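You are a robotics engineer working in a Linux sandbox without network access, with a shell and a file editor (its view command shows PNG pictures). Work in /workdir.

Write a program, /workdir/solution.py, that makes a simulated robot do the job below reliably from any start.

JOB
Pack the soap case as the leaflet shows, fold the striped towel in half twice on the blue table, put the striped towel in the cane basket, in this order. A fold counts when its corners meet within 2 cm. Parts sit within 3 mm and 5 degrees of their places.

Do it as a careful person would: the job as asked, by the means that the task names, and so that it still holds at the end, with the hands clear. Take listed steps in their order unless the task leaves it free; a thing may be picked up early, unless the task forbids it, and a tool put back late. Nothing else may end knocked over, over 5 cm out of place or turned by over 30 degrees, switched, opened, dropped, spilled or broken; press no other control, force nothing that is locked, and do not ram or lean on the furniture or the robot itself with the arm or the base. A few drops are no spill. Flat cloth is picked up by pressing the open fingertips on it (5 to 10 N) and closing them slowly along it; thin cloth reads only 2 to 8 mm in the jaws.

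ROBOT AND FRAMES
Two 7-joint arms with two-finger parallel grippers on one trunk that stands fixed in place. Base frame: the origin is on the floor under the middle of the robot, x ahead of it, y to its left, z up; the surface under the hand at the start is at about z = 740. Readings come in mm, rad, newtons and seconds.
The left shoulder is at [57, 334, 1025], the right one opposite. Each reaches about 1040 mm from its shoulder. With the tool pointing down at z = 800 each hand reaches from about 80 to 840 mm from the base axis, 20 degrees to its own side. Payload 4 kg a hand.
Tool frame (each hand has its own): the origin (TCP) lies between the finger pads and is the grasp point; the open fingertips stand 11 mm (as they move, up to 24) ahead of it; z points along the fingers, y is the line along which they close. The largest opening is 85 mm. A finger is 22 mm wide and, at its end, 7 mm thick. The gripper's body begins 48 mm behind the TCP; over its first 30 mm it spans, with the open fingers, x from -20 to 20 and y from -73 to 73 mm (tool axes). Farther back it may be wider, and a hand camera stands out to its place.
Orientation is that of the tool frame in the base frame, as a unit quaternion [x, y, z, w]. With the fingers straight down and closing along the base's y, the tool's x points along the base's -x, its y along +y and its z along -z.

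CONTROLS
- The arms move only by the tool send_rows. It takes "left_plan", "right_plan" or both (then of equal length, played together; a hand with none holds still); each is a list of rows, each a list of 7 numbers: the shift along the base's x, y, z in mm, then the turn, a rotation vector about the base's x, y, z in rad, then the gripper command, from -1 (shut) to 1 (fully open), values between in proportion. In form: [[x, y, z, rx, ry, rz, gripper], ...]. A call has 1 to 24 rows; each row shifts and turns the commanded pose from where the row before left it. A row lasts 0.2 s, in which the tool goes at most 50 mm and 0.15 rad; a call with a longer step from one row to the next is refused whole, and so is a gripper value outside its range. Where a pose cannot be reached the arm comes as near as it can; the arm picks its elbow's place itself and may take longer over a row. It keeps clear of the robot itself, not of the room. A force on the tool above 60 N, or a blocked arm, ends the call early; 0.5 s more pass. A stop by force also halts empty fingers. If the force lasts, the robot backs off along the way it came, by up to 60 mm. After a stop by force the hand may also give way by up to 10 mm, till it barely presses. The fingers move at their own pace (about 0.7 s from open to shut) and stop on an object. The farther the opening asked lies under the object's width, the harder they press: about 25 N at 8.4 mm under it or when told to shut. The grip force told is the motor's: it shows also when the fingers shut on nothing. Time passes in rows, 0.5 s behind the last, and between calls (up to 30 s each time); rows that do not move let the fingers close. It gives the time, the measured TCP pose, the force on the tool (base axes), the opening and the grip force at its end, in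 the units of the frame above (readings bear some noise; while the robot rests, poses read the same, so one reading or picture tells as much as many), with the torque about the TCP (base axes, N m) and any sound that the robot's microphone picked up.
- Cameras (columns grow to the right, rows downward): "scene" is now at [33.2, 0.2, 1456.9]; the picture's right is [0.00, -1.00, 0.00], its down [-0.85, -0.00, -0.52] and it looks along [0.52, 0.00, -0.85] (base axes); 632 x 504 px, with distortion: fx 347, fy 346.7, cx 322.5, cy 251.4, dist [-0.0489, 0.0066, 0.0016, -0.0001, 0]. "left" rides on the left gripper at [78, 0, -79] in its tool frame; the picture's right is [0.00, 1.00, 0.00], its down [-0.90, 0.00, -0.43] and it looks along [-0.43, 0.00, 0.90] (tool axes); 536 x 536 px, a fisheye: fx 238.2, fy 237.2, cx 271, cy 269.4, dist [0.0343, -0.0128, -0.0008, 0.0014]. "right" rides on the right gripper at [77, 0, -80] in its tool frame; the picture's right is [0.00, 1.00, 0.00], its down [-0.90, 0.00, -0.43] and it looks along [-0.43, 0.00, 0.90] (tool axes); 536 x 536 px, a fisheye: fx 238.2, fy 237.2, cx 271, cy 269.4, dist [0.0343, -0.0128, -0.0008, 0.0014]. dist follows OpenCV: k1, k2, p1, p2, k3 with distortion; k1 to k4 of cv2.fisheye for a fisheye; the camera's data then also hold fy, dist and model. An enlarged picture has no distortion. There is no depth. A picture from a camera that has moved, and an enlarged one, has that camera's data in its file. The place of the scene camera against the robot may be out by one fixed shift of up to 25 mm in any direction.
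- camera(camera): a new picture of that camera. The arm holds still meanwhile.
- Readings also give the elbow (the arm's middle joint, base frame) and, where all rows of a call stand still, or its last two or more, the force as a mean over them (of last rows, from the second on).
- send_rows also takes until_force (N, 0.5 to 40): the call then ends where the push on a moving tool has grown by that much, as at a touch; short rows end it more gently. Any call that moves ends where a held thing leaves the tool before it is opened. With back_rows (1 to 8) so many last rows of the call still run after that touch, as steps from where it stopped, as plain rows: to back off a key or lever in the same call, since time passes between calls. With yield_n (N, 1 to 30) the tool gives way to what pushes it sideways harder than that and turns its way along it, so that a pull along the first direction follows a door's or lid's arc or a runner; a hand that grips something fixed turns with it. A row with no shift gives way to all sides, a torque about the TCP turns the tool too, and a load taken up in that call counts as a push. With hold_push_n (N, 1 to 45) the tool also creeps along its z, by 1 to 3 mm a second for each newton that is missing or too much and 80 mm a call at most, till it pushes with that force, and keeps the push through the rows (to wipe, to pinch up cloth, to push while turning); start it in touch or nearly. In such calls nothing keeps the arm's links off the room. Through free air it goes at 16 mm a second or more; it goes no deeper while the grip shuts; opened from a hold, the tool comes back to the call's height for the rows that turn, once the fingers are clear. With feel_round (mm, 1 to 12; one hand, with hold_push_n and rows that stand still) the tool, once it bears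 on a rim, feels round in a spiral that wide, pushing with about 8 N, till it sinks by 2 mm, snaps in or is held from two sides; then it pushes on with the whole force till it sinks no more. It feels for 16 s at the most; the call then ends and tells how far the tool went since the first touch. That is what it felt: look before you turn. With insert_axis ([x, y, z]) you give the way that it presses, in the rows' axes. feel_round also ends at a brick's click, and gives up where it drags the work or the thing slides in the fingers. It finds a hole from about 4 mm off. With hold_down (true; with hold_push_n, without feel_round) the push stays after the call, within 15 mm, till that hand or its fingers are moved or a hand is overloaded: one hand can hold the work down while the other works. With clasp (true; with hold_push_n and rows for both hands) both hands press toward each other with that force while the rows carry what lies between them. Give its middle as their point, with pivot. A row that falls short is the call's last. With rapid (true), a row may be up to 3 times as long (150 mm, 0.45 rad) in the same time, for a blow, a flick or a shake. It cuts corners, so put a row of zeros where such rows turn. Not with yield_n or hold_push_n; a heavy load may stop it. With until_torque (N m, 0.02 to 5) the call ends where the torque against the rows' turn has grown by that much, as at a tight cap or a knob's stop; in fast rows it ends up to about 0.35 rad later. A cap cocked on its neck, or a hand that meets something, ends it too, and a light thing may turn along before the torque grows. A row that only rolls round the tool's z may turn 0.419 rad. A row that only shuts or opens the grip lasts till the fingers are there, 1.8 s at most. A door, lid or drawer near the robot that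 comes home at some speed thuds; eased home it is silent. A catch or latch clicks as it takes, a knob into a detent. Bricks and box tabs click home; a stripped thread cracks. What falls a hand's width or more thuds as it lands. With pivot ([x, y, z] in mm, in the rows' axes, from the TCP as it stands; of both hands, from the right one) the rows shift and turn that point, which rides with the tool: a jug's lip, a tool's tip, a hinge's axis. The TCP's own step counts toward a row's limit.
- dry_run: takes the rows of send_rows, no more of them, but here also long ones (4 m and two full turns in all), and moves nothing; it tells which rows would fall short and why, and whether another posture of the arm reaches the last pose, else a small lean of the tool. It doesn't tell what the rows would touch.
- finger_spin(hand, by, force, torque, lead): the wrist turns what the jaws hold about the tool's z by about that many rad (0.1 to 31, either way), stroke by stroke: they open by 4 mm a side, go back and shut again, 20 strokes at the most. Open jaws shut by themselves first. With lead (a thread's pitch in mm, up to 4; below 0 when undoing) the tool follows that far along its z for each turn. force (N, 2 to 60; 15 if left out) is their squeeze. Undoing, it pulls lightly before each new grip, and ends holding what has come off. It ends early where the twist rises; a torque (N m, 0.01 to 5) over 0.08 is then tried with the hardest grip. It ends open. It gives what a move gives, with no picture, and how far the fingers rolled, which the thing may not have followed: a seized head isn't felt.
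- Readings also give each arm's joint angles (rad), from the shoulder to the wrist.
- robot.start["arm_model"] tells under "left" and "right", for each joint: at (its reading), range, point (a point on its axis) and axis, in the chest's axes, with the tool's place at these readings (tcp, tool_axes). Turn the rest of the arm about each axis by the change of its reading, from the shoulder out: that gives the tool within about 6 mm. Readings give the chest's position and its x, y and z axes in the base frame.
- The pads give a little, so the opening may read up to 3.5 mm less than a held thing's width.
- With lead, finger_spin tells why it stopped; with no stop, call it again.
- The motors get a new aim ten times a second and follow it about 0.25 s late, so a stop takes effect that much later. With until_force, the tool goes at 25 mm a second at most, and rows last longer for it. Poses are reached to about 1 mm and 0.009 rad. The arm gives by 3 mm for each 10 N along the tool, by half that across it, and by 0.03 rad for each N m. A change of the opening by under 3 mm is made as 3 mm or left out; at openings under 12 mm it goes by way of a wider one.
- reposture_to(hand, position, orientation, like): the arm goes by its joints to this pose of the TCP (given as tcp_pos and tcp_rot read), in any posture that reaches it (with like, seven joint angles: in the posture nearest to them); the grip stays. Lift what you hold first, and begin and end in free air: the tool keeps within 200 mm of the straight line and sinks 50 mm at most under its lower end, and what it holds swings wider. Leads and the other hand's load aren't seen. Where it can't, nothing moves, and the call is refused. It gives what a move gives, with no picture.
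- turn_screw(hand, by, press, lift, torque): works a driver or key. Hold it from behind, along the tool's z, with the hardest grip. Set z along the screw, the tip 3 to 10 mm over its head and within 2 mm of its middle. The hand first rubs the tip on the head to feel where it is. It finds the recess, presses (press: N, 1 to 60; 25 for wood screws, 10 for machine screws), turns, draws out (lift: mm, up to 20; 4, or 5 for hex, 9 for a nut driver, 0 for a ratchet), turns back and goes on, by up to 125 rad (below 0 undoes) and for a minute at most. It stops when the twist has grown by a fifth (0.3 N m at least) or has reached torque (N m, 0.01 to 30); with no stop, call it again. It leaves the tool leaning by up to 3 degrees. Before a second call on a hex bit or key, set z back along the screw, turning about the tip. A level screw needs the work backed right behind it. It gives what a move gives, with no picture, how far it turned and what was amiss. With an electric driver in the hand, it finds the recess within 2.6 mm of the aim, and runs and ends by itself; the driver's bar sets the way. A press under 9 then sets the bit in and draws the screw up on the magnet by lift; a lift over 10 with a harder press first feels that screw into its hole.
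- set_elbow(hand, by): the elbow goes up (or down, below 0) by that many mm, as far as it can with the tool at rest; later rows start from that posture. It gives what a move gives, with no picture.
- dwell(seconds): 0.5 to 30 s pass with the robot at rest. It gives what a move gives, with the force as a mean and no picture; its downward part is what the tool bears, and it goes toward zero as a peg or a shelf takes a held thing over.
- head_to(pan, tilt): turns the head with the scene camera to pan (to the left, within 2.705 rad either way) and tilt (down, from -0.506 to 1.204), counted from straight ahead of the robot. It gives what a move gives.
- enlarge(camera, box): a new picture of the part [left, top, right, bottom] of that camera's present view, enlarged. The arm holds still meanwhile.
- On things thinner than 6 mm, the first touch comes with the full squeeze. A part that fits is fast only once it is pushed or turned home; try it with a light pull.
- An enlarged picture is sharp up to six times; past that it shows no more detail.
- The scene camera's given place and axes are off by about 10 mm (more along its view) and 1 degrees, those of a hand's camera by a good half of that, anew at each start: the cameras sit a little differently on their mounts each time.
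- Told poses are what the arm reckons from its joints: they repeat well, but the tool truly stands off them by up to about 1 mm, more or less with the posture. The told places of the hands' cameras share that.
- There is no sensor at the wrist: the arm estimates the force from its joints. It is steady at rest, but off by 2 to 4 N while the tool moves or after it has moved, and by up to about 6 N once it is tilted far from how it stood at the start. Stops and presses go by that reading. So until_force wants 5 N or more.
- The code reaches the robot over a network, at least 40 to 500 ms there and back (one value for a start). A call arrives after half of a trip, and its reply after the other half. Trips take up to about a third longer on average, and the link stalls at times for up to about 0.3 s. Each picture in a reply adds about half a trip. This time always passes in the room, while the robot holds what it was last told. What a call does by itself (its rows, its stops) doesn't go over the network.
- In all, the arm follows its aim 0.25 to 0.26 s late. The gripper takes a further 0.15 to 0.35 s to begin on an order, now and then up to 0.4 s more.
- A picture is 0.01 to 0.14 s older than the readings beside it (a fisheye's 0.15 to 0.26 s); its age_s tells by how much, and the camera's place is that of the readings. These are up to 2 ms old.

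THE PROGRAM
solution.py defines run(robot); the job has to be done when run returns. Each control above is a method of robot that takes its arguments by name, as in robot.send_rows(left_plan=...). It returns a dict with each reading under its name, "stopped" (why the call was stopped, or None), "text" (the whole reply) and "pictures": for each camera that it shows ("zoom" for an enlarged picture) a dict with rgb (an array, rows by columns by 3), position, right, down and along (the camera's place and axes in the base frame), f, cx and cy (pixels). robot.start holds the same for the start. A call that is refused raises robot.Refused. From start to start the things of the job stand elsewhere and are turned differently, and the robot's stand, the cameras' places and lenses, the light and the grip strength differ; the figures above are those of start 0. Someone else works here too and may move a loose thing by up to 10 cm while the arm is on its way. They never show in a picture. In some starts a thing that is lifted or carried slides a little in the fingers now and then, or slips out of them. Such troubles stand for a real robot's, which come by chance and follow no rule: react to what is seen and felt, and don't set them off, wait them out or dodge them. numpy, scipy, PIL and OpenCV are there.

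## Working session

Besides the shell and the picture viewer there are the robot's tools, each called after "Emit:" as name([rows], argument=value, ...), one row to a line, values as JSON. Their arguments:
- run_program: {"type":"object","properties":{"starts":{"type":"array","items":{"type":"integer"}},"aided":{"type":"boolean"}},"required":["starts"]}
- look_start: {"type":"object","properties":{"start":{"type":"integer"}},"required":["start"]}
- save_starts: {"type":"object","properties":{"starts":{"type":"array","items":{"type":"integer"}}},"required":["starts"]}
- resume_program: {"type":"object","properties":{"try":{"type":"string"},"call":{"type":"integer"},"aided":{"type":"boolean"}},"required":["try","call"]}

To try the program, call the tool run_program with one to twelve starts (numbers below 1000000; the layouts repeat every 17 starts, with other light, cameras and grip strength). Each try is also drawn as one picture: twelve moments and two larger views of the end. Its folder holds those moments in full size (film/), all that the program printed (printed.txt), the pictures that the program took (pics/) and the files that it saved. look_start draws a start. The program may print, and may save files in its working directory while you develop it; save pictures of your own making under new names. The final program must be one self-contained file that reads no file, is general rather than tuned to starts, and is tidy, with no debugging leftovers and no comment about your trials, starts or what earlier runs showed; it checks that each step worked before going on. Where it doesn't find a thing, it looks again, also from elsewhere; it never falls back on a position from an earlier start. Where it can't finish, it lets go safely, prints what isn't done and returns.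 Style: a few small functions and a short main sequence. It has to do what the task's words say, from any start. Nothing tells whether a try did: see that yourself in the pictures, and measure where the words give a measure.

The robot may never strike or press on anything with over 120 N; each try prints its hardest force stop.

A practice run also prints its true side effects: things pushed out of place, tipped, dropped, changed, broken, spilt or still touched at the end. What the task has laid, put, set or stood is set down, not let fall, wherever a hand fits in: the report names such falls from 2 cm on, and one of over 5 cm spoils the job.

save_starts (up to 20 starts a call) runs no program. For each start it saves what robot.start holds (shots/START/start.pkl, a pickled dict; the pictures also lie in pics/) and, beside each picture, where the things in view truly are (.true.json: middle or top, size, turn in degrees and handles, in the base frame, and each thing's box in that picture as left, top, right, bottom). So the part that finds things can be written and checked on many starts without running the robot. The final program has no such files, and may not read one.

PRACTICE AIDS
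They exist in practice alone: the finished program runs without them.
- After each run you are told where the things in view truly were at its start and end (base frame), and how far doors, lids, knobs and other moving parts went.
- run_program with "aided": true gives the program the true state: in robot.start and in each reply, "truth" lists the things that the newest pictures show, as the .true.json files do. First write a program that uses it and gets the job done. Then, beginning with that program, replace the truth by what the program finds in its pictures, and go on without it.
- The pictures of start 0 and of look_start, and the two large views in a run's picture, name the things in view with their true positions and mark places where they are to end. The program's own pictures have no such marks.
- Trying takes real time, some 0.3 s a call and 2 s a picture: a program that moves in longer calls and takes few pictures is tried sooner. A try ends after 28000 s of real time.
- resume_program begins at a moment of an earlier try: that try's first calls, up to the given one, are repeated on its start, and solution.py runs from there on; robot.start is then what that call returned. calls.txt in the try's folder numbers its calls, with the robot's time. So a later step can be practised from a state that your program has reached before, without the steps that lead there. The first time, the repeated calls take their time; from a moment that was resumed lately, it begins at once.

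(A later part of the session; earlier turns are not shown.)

Emit:
run_program(starts=[816,838,858,873,895,901,918,940,960,975,997,1004], aided=true)

```text
start 816: the program ran to its end; ended at 37 s after 13 calls; force stops 0; side effects: hamam towel is still touched; picture: runs/038_start816/film.png
truly, at the start (base frame, mm): copper soap case middle [551.0, 253.0, 756.0], turned -86.0 degrees; soap strainer middle [434.0, 226.0, 761.0], turned -87.0 degrees; laurel soap middle [609.0, 495.0, 757.0], turned 88.0 degrees; rose soap middle [688.0, 474.0, 757.0], turned 161.0 degrees; pumice stone middle [716.0, 380.0, 757.0], turned -65.0 degrees; henna pot middle [366.0, 207.0, 757.0], turned 81.0 degrees; copper case lid middle [733.0, 247.0, 769.0], turned -90.0 degrees; striped towel middle [547.0, -65.0, 741.0], its own corners [[410.0, 145.0, 748.0], [401.0, -255.0, 741.0], [678.0, -271.0, 741.0], [686.0, 130.0, 741.0]], 100% lying open; blue table top [700.0, -20.0, 740.0], turned -90.0 degrees; hamam basket top [604.0, -418.0, 745.0], turned -89.0 degrees; cane basket middle [604.0, -418.0, 760.0], turned -89.0 degrees
truly, at the end (base frame, mm): copper soap case middle [551.0, 253.0, 756.0], turned -86.0 degrees; soap strainer middle [434.0, 226.0, 761.0], turned -87.0 degrees; laurel soap middle [609.0, 495.0, 757.0], turned 88.0 degrees; rose soap middle [688.0, 474.0, 757.0], turned 161.0 degrees; pumice stone middle [716.0, 380.0, 757.0], turned -65.0 degrees; henna pot middle [366.0, 207.0, 757.0], turned 81.0 degrees; copper case lid middle [733.0, 247.0, 769.0], turned -90.0 degrees; striped towel middle [556.0, -44.0, 745.0], its own corners [[454.0, -194.0, 741.0], [464.0, -177.0, 741.0], [466.0, 100.0, 741.0], [459.0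, 83.0, 743.0]], 51% lying open; blue table top [700.0, -20.0, 740.0], turned -90.0 degrees; hamam basket top [604.0, -418.0, 745.0], turned -89.0 degrees; cane basket middle [604.0, -418.0, 760.0], turned -89.0 degrees; leaflet middle [904.0, 197.0, 873.0], turned -87.0 degrees

start 838: the program ran to its end; ended at 39 s after 14 calls; force stops 0; side effects: hamam towel is still touched; picture: runs/038_start838/film.png
truly, at the start (base frame, mm): copper soap case middle [550.0, 194.0, 756.0], turned 87.0 degrees; soap strainer middle [416.0, 240.0, 761.0], turned -97.0 degrees; laurel soap middle [443.0, 425.0, 757.0], turned -107.0 degrees; rose soap middle [628.0, 340.0, 757.0], turned -164.0 degrees; pumice stone middle [716.0, 350.0, 757.0], turned -43.0 degrees; henna pot middle [512.0, 373.0, 757.0], turned 172.0 degrees; copper case lid middle [685.0, 169.0, 769.0], turned -70.0 degrees; striped towel middle [536.0, -146.0, 741.0], its own corners [[374.0, 48.0, 741.0], [412.0, -351.0, 741.0], [689.0, -335.0, 741.0], [649.0, 63.0, 741.0]], 100% lying open; blue table top [700.0, -120.0, 740.0], turned -90.0 degrees; hamam basket top [624.0, -521.0, 745.0], turned -67.0 degrees; cane basket middle [624.0, -521.0, 760.0], turned -67.0 degrees
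truly, at the end (base frame, mm): copper soap case middle [550.0, 194.0, 756.0], turned 87.0 degrees; soap strainer middle [416.0, 240.0, 761.0], turned -97.0 degrees; laurel soap middle [443.0, 425.0, 757.0], turned -107.0 degrees; rose soap middle [628.0, 340.0, 757.0], turned -164.0 degrees; pumice stone middle [716.0, 350.0, 757.0], turned -43.0 degrees; henna pot middle [512.0, 373.0, 757.0], turned 172.0 degrees; copper case lid middle [685.0, 169.0, 769.0], turned -70.0 degrees; striped towel middle [538.0, -91.0, 750.0], its own corners [[441.0, -240.0, 742.0], [448.0, -226.0, 741.0], [447.0, 51.0, 741.0], [445.0, 35.0, 743.0]], 48% lying open; blue table top [700.0, -120.0, 740.0], turned -90.0 degrees; hamam basket top [624.0, -521.0, 745.0], turned -67.0 degrees; leaflet middle [906.0, 73.0, 873.0], turned -97.0 degrees; cane basket middle [624.0, -521.0, 760.0], turned -67.0 degrees

start 858: the program ran to its end; ended at 46 s after 15 calls; force stops 0; side effects: hamam towel is still touched; picture: runs/038_start858/film.png
truly, at the start (base frame, mm): copper soap case middle [539.0, 154.0, 756.0], turned -87.0 degrees; soap strainer middle [435.0, 165.0, 761.0], turned -97.0 degrees; laurel soap middle [749.0, 412.0, 757.0], turned -21.0 degrees; rose soap middle [604.0, 386.0, 757.0], turned 101.0 degrees; pumice stone middle [540.0, 321.0, 757.0], turned -22.0 degrees; henna pot middle [666.0, 335.0, 757.0], turned 7.0 degrees; copper case lid middle [674.0, 178.0, 769.0], turned -83.0 degrees; striped towel middle [560.0, -150.0, 741.0], its own corners [[393.0, 40.0, 741.0], [441.0, -358.0, 741.0], [718.0, -335.0, 741.0], [669.0, 63.0, 741.0]], 100% lying open; blue table top [700.0, -120.0, 740.0], turned -90.0 degrees; hamam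 basket top [581.0, -533.0, 745.0], turned -73.0 degrees; cane basket middle [581.0, -533.0, 760.0], turned -73.0 degrees; leaflet middle [882.0, 113.0, 873.0], turned -97.0 degrees
truly, at the end (base frame, mm): copper soap case middle [539.0, 154.0, 756.0], turned -87.0 degrees; soap strainer middle [435.0, 165.0, 761.0], turned -97.0 degrees; laurel soap middle [749.0, 412.0, 757.0], turned -21.0 degrees; rose soap middle [604.0, 386.0, 757.0], turned 101.0 degrees; pumice stone middle [540.0, 321.0, 757.0], turned -22.0 degrees; henna pot middle [666.0, 335.0, 757.0], turned 7.0 degrees; copper case lid middle [674.0, 178.0, 769.0], turned -83.0 degrees; striped towel middle [525.0, -93.0, 756.0], its own corners [[430.0, -242.0, 743.0], [440.0, -229.0, 741.0], [435.0, 48.0, 741.0], [432.0, 34.0, 743.0]], 45% lying open; blue table top [700.0, -120.0, 740.0], turned -90.0 degrees; hamam basket top [581.0, -533.0, 745.0], turned -73.0 degrees; leaflet middle [882.0, 113.0, 873.0], turned -97.0 degrees; cane basket middle [581.0, -533.0, 760.0], turned -73.0 degrees

start 873: the program ran to its end; ended at 63 s after 19 calls; force stops 0; side effects: none; picture: runs/038_start873/film.png
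truly, at the start (base frame, mm): copper soap case middle [564.0, 241.0, 756.0], turned -85.0 degrees; soap strainer middle [410.0, 264.0, 761.0], turned -81.0 degrees; laurel soap middle [720.0, 509.0, 757.0], turned 87.0 degrees; rose soap middle [678.0, 423.0, 757.0], turned 146.0 degrees; pumice stone middle [522.0, 394.0, 757.0], turned 14.0 degrees; henna pot middle [439.0, 457.0, 757.0], turned 161.0 degrees; copper case lid middle [727.0, 264.0, 769.0], turned -77.0 degrees; striped towel middle [563.0, -69.0, 741.0], its own corners [[407.0, 130.0, 741.0], [433.0, -270.0, 741.0], [710.0, -263.0, 741.0], [685.0, 137.0, 741.0]], 100% lying open; blue table top [700.0, -20.0, 740.0], turned -90.0 degrees; hamam basket top [618.0, -430.0, 745.0], turned -64.0 degrees; cane basket middle [618.0, -430.0, 760.0], turned -64.0 degrees
truly, at the end (base frame, mm): copper soap case middle [564.0, 241.0, 756.0], turned -85.0 degrees; soap strainer middle [410.0, 264.0, 761.0], turned -81.0 degrees; laurel soap middle [720.0, 509.0, 757.0], turned 87.0 degrees; rose soap middle [678.0, 423.0, 757.0], turned 146.0 degrees; pumice stone middle [522.0, 394.0, 757.0], turned 14.0 degrees; henna pot middle [439.0, 457.0, 757.0], turned 161.0 degrees; copper case lid middle [727.0, 264.0, 769.0], turned -77.0 degrees; striped towel middle [557.0, -48.0, 742.0], its own corners [[459.0, -199.0, 742.0], [466.0, -184.0, 741.0], [461.0, 93.0, 741.0], [459.0, 79.0, 743.0]], 52% lying open; blue table top [700.0, -20.0, 740.0], turned -90.0 degrees; hamam basket top [618.0, -430.0, 745.0], turned -64.0 degrees; cane basket middle [618.0, -430.0, 760.0], turned -64.0 degrees; leaflet middle [920.0, 291.0, 873.0], turned -87.0 degrees

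start 895: the program ran to its end; ended at 50 s after 16 calls; force stops 0; side effects: hamam towel is still touched; picture: runs/038_start895/film.png
truly, at the start (base frame, mm): copper soap case middle [589.0, 248.0, 756.0], turned -75.0 degrees; soap strainer middle [430.0, 254.0, 761.0], turned -122.0 degrees; laurel soap middle [397.0, 443.0, 757.0], turned -2.0 degrees; rose soap middle [580.0, 443.0, 757.0], turned -36.0 degrees; pumice stone middle [678.0, 500.0, 757.0], turned -173.0 degrees; henna pot middle [515.0, 385.0, 757.0], turned -86.0 degrees; copper case lid middle [729.0, 295.0, 769.0], turned 95.0 degrees; striped towel middle [579.0, -69.0, 741.0], its own corners [[418.0, 126.0, 741.0], [455.0, -274.0, 741.0], [731.0, -259.0, 741.0], [693.0, 139.0, 741.0]], 100% lying open; blue table top [700.0, -20.0, 740.0], turned -90.0 degrees; hamam basket top [614.0, -440.0, 745.0], turned -117.0 degrees
truly, at the end (base frame, mm): copper soap case middle [589.0, 248.0, 756.0], turned -75.0 degrees; soap strainer middle [430.0, 254.0, 761.0], turned -122.0 degrees; laurel soap middle [397.0, 443.0, 757.0], turned -2.0 degrees; rose soap middle [580.0, 443.0, 757.0], turned -36.0 degrees; pumice stone middle [678.0, 500.0, 757.0], turned -173.0 degrees; henna pot middle [515.0, 385.0, 757.0], turned -86.0 degrees; copper case lid middle [729.0, 295.0, 769.0], turned 95.0 degrees; striped towel middle [551.0, -48.0, 746.0], its own corners [[457.0, -202.0, 741.0], [466.0, -186.0, 741.0], [453.0, 91.0, 741.0], [448.0, 74.0, 742.0]], 50% lying open; blue table top [700.0, -20.0, 740.0], turned -90.0 degrees; cane basket middle [614.0, -440.0, 760.0], turned -117.0 degrees; leaflet middle [918.0, 185.0, 873.0], turned -89.0 degrees

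start 901: the program ran to its end; ended at 51 s after 17 calls; force stops 0; side effects: none; picture: runs/038_start901/film.png
truly, at the start (base frame, mm): copper soap case middle [551.0, 253.0, 756.0], turned -86.0 degrees; soap strainer middle [434.0, 226.0, 761.0], turned -87.0 degrees; laurel soap middle [609.0, 495.0, 757.0], turned 88.0 degrees; rose soap middle [688.0, 474.0, 757.0], turned 161.0 degrees; pumice stone middle [716.0, 380.0, 757.0], turned -65.0 degrees; henna pot middle [366.0, 207.0, 757.0], turned 81.0 degrees; copper case lid middle [733.0, 247.0, 769.0], turned -90.0 degrees; striped towel middle [547.0, -65.0, 741.0], its own corners [[410.0, 145.0, 748.0], [401.0, -255.0, 741.0], [678.0, -271.0, 741.0], [686.0, 130.0, 741.0]], 100% lying open; blue table top [700.0, -20.0, 740.0], turned -90.0 degrees; hamam basket top [604.0, -418.0, 745.0], turned -89.0 degrees; cane basket middle [604.0, -418.0, 760.0], turned -89.0 degrees
truly, at the end (base frame, mm): copper soap case middle [551.0, 253.0, 756.0], turned -86.0 degrees; soap strainer middle [434.0, 226.0, 761.0], turned -87.0 degrees; laurel soap middle [609.0, 495.0, 757.0], turned 88.0 degrees; rose soap middle [688.0, 474.0, 757.0], turned 161.0 degrees; pumice stone middle [716.0, 380.0, 757.0], turned -65.0 degrees; henna pot middle [366.0, 207.0, 757.0], turned 81.0 degrees; copper case lid middle [733.0, 247.0, 769.0], turned -90.0 degrees; striped towel middle [557.0, -42.0, 742.0], its own corners [[455.0, -190.0, 741.0], [461.0, -174.0, 741.0], [466.0, 103.0, 741.0], [464.0, 87.0, 743.0]], 53% lying open; blue table top [700.0, -20.0, 740.0], turned -90.0 degrees; hamam basket top [604.0, -418.0, 745.0], turned -89.0 degrees; cane basket middle [604.0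, -418.0, 760.0], turned -89.0 degrees; leaflet middle [904.0, 197.0, 873.0], turned -87.0 degrees

start 918: the program ran to its end; ended at 114 s after 45 calls; force stops 0; side effects: hamam towel is still touched; picture: runs/038_start918/film.png
truly, at the start (base frame, mm): copper soap case middle [551.0, 253.0, 756.0], turned -86.0 degrees; soap strainer middle [434.0, 226.0, 761.0], turned -87.0 degrees; laurel soap middle [609.0, 496.0, 757.0], turned 88.0 degrees; rose soap middle [688.0, 474.0, 757.0], turned 161.0 degrees; pumice stone middle [716.0, 380.0, 757.0], turned -65.0 degrees; henna pot middle [366.0, 207.0, 757.0], turned 81.0 degrees; copper case lid middle [733.0, 247.0, 769.0], turned -90.0 degrees; striped towel middle [547.0, -65.0, 741.0], its own corners [[410.0, 145.0, 748.0], [401.0, -255.0, 741.0], [678.0, -270.0, 741.0], [686.0, 131.0, 741.0]], 100% lying open; blue table top [700.0, -20.0, 740.0], turned -90.0 degrees; hamam basket top [604.0, -418.0, 745.0], turned -89.0 degrees; cane basket middle [604.0, -418.0, 760.0], turned -89.0 degrees
truly, at the end (base frame, mm): copper soap case middle [551.0, 253.0, 756.0], turned -86.0 degrees; soap strainer middle [434.0, 226.0, 761.0], turned -87.0 degrees; laurel soap middle [609.0, 496.0, 757.0], turned 88.0 degrees; henna pot middle [366.0, 207.0, 757.0], turned 81.0 degrees; copper case lid middle [733.0, 247.0, 769.0], turned -90.0 degrees; striped towel middle [656.0, -413.0, 751.0], its own corners [[542.0, -350.0, 746.0], [581.0, -353.0, 751.0], [575.0, -345.0, 749.0], [545.0, -366.0, 748.0]], 27% lying open; blue table top [700.0, -20.0, 740.0], turned -90.0 degrees; hamam basket top [623.0, -418.0, 745.0], turned -89.0 degrees; cane basket middle [623.0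, -418.0, 760.0], turned -89.0 degrees; leaflet middle [904.0, 198.0, 873.0], turned -87.0 degrees

start 940: the program ran to its end; ended at 68 s after 24 calls; force stops 0; side effects: hamam towel is still touched; picture: runs/038_start940/film.png
truly, at the start (base frame, mm): copper soap case middle [550.0, 194.0, 756.0], turned 87.0 degrees; soap strainer middle [416.0, 240.0, 761.0], turned -97.0 degrees; laurel soap middle [443.0, 425.0, 757.0], turned -107.0 degrees; rose soap middle [628.0, 340.0, 757.0], turned -164.0 degrees; pumice stone middle [716.0, 350.0, 757.0], turned -43.0 degrees; henna pot middle [512.0, 373.0, 757.0], turned 172.0 degrees; copper case lid middle [685.0, 169.0, 769.0], turned -70.0 degrees; striped towel middle [536.0, -146.0, 741.0], its own corners [[374.0, 48.0, 741.0], [412.0, -351.0, 741.0], [689.0, -335.0, 741.0], [649.0, 63.0, 741.0]], 100% lying open; blue table top [700.0, -120.0, 740.0], turned -90.0 degrees; hamam basket top [624.0, -521.0, 745.0], turned -67.0 degrees; cane basket middle [624.0, -521.0, 760.0], turned -67.0 degrees; leaflet middle [906.0, 73.0, 873.0], turned -97.0 degrees
truly, at the end (base frame, mm): copper soap case middle [550.0, 194.0, 756.0], turned 87.0 degrees; soap strainer middle [416.0, 240.0, 761.0], turned -97.0 degrees; laurel soap middle [443.0, 425.0, 757.0], turned -107.0 degrees; rose soap middle [628.0, 340.0, 757.0], turned -164.0 degrees; pumice stone middle [716.0, 350.0, 757.0], turned -43.0 degrees; henna pot middle [512.0, 373.0, 757.0], turned 172.0 degrees; copper case lid middle [685.0, 169.0, 769.0], turned -70.0 degrees; striped towel middle [535.0, -144.0, 782.0], its own corners [[456.0, -27.0, 742.0], [477.0, -255.0, 742.0], [481.0, -264.0, 741.0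], [463.0, -42.0, 741.0]], 32% lying open; blue table top [700.0, -120.0, 740.0], turned -90.0 degrees; hamam basket top [624.0, -521.0, 745.0], turned -67.0 degrees; leaflet middle [906.0, 73.0, 873.0], turned -97.0 degrees; cane basket middle [624.0, -521.0, 760.0], turned -67.0 degrees

start 960: the program ran to its end; ended at 62 s after 23 calls; force stops 0; side effects: hamam towel is still touched; picture: runs/038_start960/film.png
truly, at the start (base frame, mm): copper soap case middle [539.0, 154.0, 756.0], turned -87.0 degrees; soap strainer middle [435.0, 165.0, 761.0], turned -97.0 degrees; laurel soap middle [749.0, 412.0, 757.0], turned -21.0 degrees; rose soap middle [604.0, 386.0, 757.0], turned 101.0 degrees; pumice stone middle [540.0, 321.0, 757.0], turned -22.0 degrees; henna pot middle [666.0, 335.0, 757.0], turned 7.0 degrees; copper case lid middle [674.0, 178.0, 769.0], turned -83.0 degrees; striped towel middle [560.0, -150.0, 741.0], its own corners [[393.0, 40.0, 741.0], [441.0, -358.0, 741.0], [718.0, -335.0, 741.0], [669.0, 63.0, 741.0]], 100% lying open; blue table top [700.0, -120.0, 740.0], turned -90.0 degrees; hamam basket top [581.0, -533.0, 745.0], turned -73.0 degrees; leaflet middle [882.0, 113.0, 873.0], turned -97.0 degrees
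truly, at the end (base frame, mm): copper soap case middle [539.0, 154.0, 756.0], turned -87.0 degrees; soap strainer middle [435.0, 165.0, 761.0], turned -97.0 degrees; laurel soap middle [749.0, 412.0, 757.0], turned -21.0 degrees; rose soap middle [604.0, 386.0, 757.0], turned 101.0 degrees; pumice stone middle [540.0, 321.0, 757.0], turned -22.0 degrees; henna pot middle [666.0, 335.0, 757.0], turned 7.0 degrees; copper case lid middle [674.0, 178.0, 769.0], turned -83.0 degrees; striped towel middle [538.0, -150.0, 773.0], its own corners [[453.0, -18.0, 742.0], [486.0, -279.0, 742.0], [489.0, -288.0, 741.0], [460.0, -32.0, 741.0]], 36% lying open; blue table top [700.0, -120.0, 740.0], turned -90.0 degrees; hamam basket top [581.0, -533.0, 745.0], turned -73.0 degrees; leaflet middle [882.0, 113.0, 873.0], turned -97.0 degrees; cane basket middle [581.0, -533.0, 760.0], turned -73.0 degrees

start 975: the program ran to its end; ended at 41 s after 15 calls; force stops 0; side effects: none; picture: runs/038_start975/film.png
truly, at the start (base frame, mm): copper soap case middle [564.0, 241.0, 756.0], turned -85.0 degrees; soap strainer middle [410.0, 264.0, 761.0], turned -81.0 degrees; laurel soap middle [719.0, 509.0, 757.0], turned 87.0 degrees; rose soap middle [678.0, 423.0, 757.0], turned 146.0 degrees; pumice stone middle [522.0, 395.0, 757.0], turned 14.0 degrees; henna pot middle [439.0, 457.0, 757.0], turned 161.0 degrees; copper case lid middle [727.0, 264.0, 769.0], turned -77.0 degrees; striped towel middle [563.0, -69.0, 741.0], its own corners [[407.0, 130.0, 741.0], [433.0, -270.0, 741.0], [710.0, -263.0, 741.0], [685.0, 137.0, 741.0]], 100% lying open; blue table top [700.0, -20.0, 740.0], turned -90.0 degrees; hamam basket top [618.0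, -430.0, 745.0], turned -64.0 degrees
truly, at the end (base frame, mm): copper soap case middle [564.0, 241.0, 756.0], turned -85.0 degrees; soap strainer middle [410.0, 264.0, 761.0], turned -81.0 degrees; rose soap middle [678.0, 423.0, 757.0], turned 146.0 degrees; pumice stone middle [522.0, 395.0, 757.0], turned 14.0 degrees; henna pot middle [439.0, 457.0, 757.0], turned 161.0 degrees; copper case lid middle [727.0, 264.0, 769.0], turned -77.0 degrees; striped towel middle [536.0, -69.0, 742.0], its own corners [[457.0, 135.0, 742.0], [482.0, -266.0, 742.0], [486.0, -274.0, 741.0], [464.0, 121.0, 741.0]], 54% lying open; blue table top [700.0, -20.0, 740.0], turned -90.0 degrees; hamam basket top [618.0, -430.0, 745.0], turned -64.0 degrees; cane basket middle [618.0, -430.0, 760.0], turned -64.0 degrees

start 997: the program ran to its end; ended at 117 s after 42 calls; force stops 0; side effects: hamam towel is still touched; picture: runs/038_start997/film.png
truly, at the start (base frame, mm): copper soap case middle [589.0, 248.0, 756.0], turned -75.0 degrees; soap strainer middle [430.0, 254.0, 761.0], turned -122.0 degrees; laurel soap middle [397.0, 443.0, 757.0], turned -2.0 degrees; rose soap middle [580.0, 443.0, 757.0], turned -36.0 degrees; pumice stone middle [678.0, 500.0, 757.0], turned -173.0 degrees; henna pot middle [515.0, 385.0, 757.0], turned -86.0 degrees; copper case lid middle [729.0, 295.0, 769.0], turned 95.0 degrees; striped towel middle [579.0, -69.0, 741.0], its own corners [[418.0, 126.0, 741.0], [455.0, -274.0, 741.0], [731.0, -259.0, 741.0], [693.0, 139.0, 741.0]], 100% lying open; blue table top [700.0, -20.0, 740.0], turned -90.0 degrees; hamam basket top [614.0, -440.0, 745.0], turned -117.0 degrees; cane basket middle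 [614.0, -440.0, 760.0], turned -117.0 degrees
truly, at the end (base frame, mm): copper soap case middle [589.0, 248.0, 756.0], turned -75.0 degrees; soap strainer middle [430.0, 254.0, 761.0], turned -122.0 degrees; rose soap middle [580.0, 443.0, 757.0], turned -36.0 degrees; henna pot middle [515.0, 385.0, 757.0], turned -86.0 degrees; copper case lid middle [729.0, 295.0, 769.0], turned 95.0 degrees; striped towel middle [472.0, -17.0, 901.0], its own corners [[496.0, 26.0, 778.0], [455.0, 25.0, 819.0], [451.0, 21.0, 800.0], [468.0, 23.0, 791.0]], 9% lying open; blue table top [700.0, -20.0, 740.0], turned -90.0 degrees

start 1004: the program ran to its end; ended at 140 s after 49 calls; force stops 0; side effects: none; picture: runs/038_start1004/film.png
truly, at the start (base frame, mm): copper soap case middle [564.0, 272.0, 756.0], turned -94.0 degrees; soap strainer middle [435.0, 306.0, 761.0], turned -103.0 degrees; laurel soap middle [773.0, 286.0, 757.0], turned 14.0 degrees; rose soap middle [566.0, 430.0, 757.0], turned -101.0 degrees; pumice stone middle [734.0, 439.0, 757.0], turned 49.0 degrees; henna pot middle [675.0, 502.0, 757.0], turned -1.0 degrees; copper case lid middle [678.0, 273.0, 769.0], turned -85.0 degrees; striped towel middle [596.0, -67.0, 741.0], its own corners [[427.0, 121.0, 741.0], [480.0, -277.0, 741.0], [756.0, -250.0, 741.0], [703.0, 147.0, 741.0]], 100% lying open; blue table top [700.0, -20.0, 740.0], turned -90.0 degrees; hamam basket top [542.0, -418.0, 745.0], turned -85.0 degrees; cane basket middle [542.0, -418.0, 760.0], turned -85.0 degrees
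truly, at the end (base frame, mm): copper soap case middle [564.0, 272.0, 756.0], turned -94.0 degrees; soap strainer middle [435.0, 306.0, 761.0], turned -103.0 degrees; laurel soap middle [773.0, 286.0, 757.0], turned 14.0 degrees; rose soap middle [566.0, 430.0, 757.0], turned -101.0 degrees; pumice stone middle [734.0, 439.0, 757.0], turned 49.0 degrees; copper case lid middle [678.0, 273.0, 769.0], turned -85.0 degrees; striped towel middle [593.0, -418.0, 750.0], its own corners [[496.0, -335.0, 746.0], [526.0, -356.0, 751.0], [527.0, -328.0, 746.0], [499.0, -350.0, 748.0]], 28% lying open; blue table top [700.0, -20.0, 740.0], turned -90.0 degrees; hamam basket top [561.0, -416.0, 745.0], turned -85.0 degrees; cane basket middle [561.0, -416.0, 760.0], turned -85.0 degrees; leaflet middle [914.0, 294.0, 873.0], turned -92.0 degrees
```

```bash
cd /workdir && for s in 816 838 858 873 895 901 918 940 960 975 997 1004; do echo == $s; cut -c1-170 runs/038_start$s/log.txt | grep -v '^ *File\|^ *\^\|~~~' | tail -n 12; done
```

```text
== 816
V 0
   pinch (2.5, 32.1) (2.5, 31.6)
   hang1 lean 0.12 NL(-3,-146,12) NR(-1,-131,18) FR(6,146,13) FL(-2,132,16) at 420,-48 top 214 S 292
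"solution.py", line 836, in carry
    rig.move({hand: [frame @ np.linalg.inv(start) @ grip for frame in frames] for hand, grip in grips.items()},
             **{'step': 20, **options})
    raise Trouble(f'the {hand} hand did not get to its place')
<run_path>.Trouble: the left hand did not get to its place

== 838
V 1
   pinch (2.4, 40.7) (2.4, 40.9)
   hang1 lean 0.26 NL(-6,-145,13) NR(11,-131,18) FR(2,146,13) FL(-8,130,15) at 408,-99 top 214 S 291
"solution.py", line 836, in carry
    rig.move({hand: [frame @ np.linalg.inv(start) @ grip for frame in frames] for hand, grip in grips.items()},
             **{'step': 20, **options})
    raise Trouble(f'the {hand} hand did not get to its place')
<run_path>.Trouble: the left hand did not get to its place

== 858
V 2
   pinch (2.4, 36.0) (2.4, 36.0)
   hang1 lean 0.36 NL(-1,-145,12) NR(3,-131,17) FR(-1,145,12) FL(-1,132,15) at 413,-97 top 214 S 290
"solution.py", line 836, in carry
    rig.move({hand: [frame @ np.linalg.inv(start) @ grip for frame in frames] for hand, grip in grips.items()},
             **{'step': 20, **options})
    raise Trouble(f'the {hand} hand did not get to its place')
<run_path>.Trouble: the left hand did not get to its place

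== 873
V 3
   pinch (1.9, 36.9) (3.2, 4.2)
   hang1 lean 0.16 NL(-10,-146,14) NR(5,-132,16) FR(8,146,13) FL(-4,132,16) at 406,-51 top 214 S 292
"solution.py", line 836, in carry
    rig.move({hand: [frame @ np.linalg.inv(start) @ grip for frame in frames] for hand, grip in grips.items()},
             **{'step': 20, **options})
    raise Trouble(f'the {hand} hand did not get to its place')
<run_path>.Trouble: the left hand did not get to its place

== 895
V 4
   pinch (5.9, 3.1) (2.3, 24.6)
   hang1 lean 0.22 NL(-6,-146,15) NR(-2,-130,19) FR(10,146,12) FL(-2,130,16) at 420,-52 top 214 S 291
"solution.py", line 836, in carry
    rig.move({hand: [frame @ np.linalg.inv(start) @ grip for frame in frames] for hand, grip in grips.items()},
             **{'step': 20, **options})
    raise Trouble(f'the {hand} hand did not get to its place')
<run_path>.Trouble: the left hand did not get to its place

== 901
V 5
   pinch (2.4, 31.8) (2.4, 32.0)
   hang1 lean 0.12 NL(-1,-146,14) NR(2,-130,17) FR(1,146,15) FL(-2,130,16) at 416,-47 top 215 S 293
"solution.py", line 836, in carry
    rig.move({hand: [frame @ np.linalg.inv(start) @ grip for frame in frames] for hand, grip in grips.items()},
             **{'step': 20, **options})
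    raise Trouble(f'the {hand} hand did not get to its place')
<run_path>.Trouble: the left hand did not get to its place

== 918
   pinch (2.0, 28.1) (5.3, 3.7)
   hang2 NL(10,9,20) NR(-9,-5,27) FR(-8,-1,23) FL(6,-3,21) at 414,56 top 223 S 25
   fold2 NL(1,12,0) NR(-1,-8,5) FR(-1,0,3) FL(0,-4,2) at 447,55 top 30 S 21
   pinch (3.3, 29.0)
   grasp NL(1,12,0) NR(1,-7,5) FR(-1,0,3) FL(0,-4,2) at 445,55 top 31 S 20
   hang3 NL(22,-13,40) NR(-16,2,89) FR(-2,12,80) FL(-4,-1,47) at 478,38 top 265 S 64
solution.py", line 836, in carry
    rig.move({hand: [frame @ np.linalg.inv(start) @ grip for frame in frames] for hand, grip in grips.items()},
             **{'step': 20, **options})
    raise Trouble(f'the {hand} hand did not get to its place')
<run_path>.Trouble: the right hand did not get to its place

== 940
V 7
   pinch (2.4, 27.3) (2.4, 26.6)
   fold1 NL(-1,207,1) NR(-4,-195,1) FR(0,-204,0) FL(5,191,0) at 472,-149 top 16 S 411
   pinch (2.4, 26.6) (4.3, 4.8)
"solution.py", line 836, in carry
    rig.move({hand: [frame @ np.linalg.inv(start) @ grip for frame in frames] for hand, grip in grips.items()},
             **{'step': 20, **options})
    raise Trouble(f'the {hand} hand did not get to its place')
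<run_path>.Trouble: the left hand did not get to its place

== 960
V 8
   pinch (2.3, 41.9) (2.3, 41.7)
   fold1 NL(-1,207,1) NR(-5,-195,1) FR(-1,-204,0) FL(6,193,0) at 473,-157 top 15 S 411
   pinch (2.7, 7.2) (2.7, 42.1)
"solution.py", line 836, in carry
    rig.move({hand: [frame @ np.linalg.inv(start) @ grip for frame in frames] for hand, grip in grips.items()},
             **{'step': 20, **options})
    raise Trouble(f'the {hand} hand did not get to its place')
<run_path>.Trouble: the left hand did not get to its place

== 975
V 9
   pinch (2.3, 39.4) (2.3, 40.3)
   fold1 NL(-2,207,1) NR(-3,-195,1) FR(1,-203,0) FL(4,192,0) at 472,-71 top 16 S 410
rig, grips, 48); grips[RIGHT] = pose(ex*ds)@grips[RIGHT]
    rig.move({hand: [raised(grip, CLEAR), raised(grip, 10)] for hand, grip in grips.items()})
    raise Trouble(f'the {hand} hand did not get to its place')
<run_path>.Trouble: the left hand did not get to its place

== 997
   fold1 NL(0,207,1) NR(-5,-195,1) FR(1,-205,0) FL(4,193,0) at 471,-74 top 16 S 413
   pinch (2.8, 4.2) (3.2, 25.5)
   hang2 NL(9,11,20) NR(-12,-5,26) FR(-2,-5,19) FL(5,-2,22) at 418,53 top 222 S 27
   fold2 NL(1,12,0) NR(0,-7,5) FR(-2,-2,3) FL(2,-2,2) at 445,51 top 26 S 20
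   pinch (12.4, 23.9)
   grasp NL(0,12,0) NR(1,-6,5) FR(-3,-2,3) FL(1,-2,2) at 445,51 top 29 S 19
solution.py", line 836, in carry
    rig.move({hand: [frame @ np.linalg.inv(start) @ grip for frame in frames] for hand, grip in grips.items()},
             **{'step': 20, **options})
    raise Trouble(f'the {hand} hand did not get to its place')
<run_path>.Trouble: the right hand did not get to its place

== 1004
V 11
   pinch (3.2, 4.7) (2.4, 40.8)
   fold1 NL(0,207,1) NR(-3,-194,1) FR(0,-205,0) FL(4,193,0) at 472,-80 top 15 S 412
   pinch (2.0, 40.2) (3.6, 14.5)
   hang2 NL(14,8,21) NR(-12,-4,27) FR(-11,-1,24) FL(10,-4,21) at 413,56 top 222 S 29
   fold2 NL(2,12,0) NR(-1,-8,5) FR(-1,0,3) FL(0,-4,2) at 448,57 top 31 S 21
   pinch (4.8, 25.3)
   grasp NL(-2,9,0) NR(5,-3,5) FR(0,2,3) FL(-4,-7,2) at 448,64 top 27 S 16
   hang3 NL(32,5,60) NR(-36,-17,103) FR(-10,14,101) FL(14,-2,66) at 480,91 top 258 S 83
   END NL(-15,9,5) NR(13,-15,10) FR(16,13,5) FL(-14,-7,7) at 512,-342 top 31 S 37
```

```bash
cd /workdir && for s in 816 873 940 975 918 997; do echo == $s; tail -n 4 runs/038_start$s/calls.txt | cut -c1-420; done; ls runs/038_start816
```

```text
== 816
10 29.5 s send_rows
11 29.7 s camera
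12 34.3 s send_rows
13 37.2 s head_to
== 873
16 56.5 s send_rows
17 58.7 s send_rows
18 59.7 s send_rows
19 62.6 s head_to
== 940
21 61.8 s send_rows
22 63.0 s send_rows
23 64.8 s send_rows
24 67.8 s head_to
== 975
12 33.1 s camera
13 36.2 s send_rows
14 37.7 s send_rows
15 40.5 s head_to
== 918
42 107.7 s send_rows
43 109.7 s send_rows
44 111.0 s send_rows
45 114.0 s head_to
== 997
39 108.8 s camera
40 109.2 s camera
41 113.8 s send_rows
42 116.7 s head_to
calls.txt
data.pkl
film
film.png
log.txt
pics
printed.txt
solution.py
```

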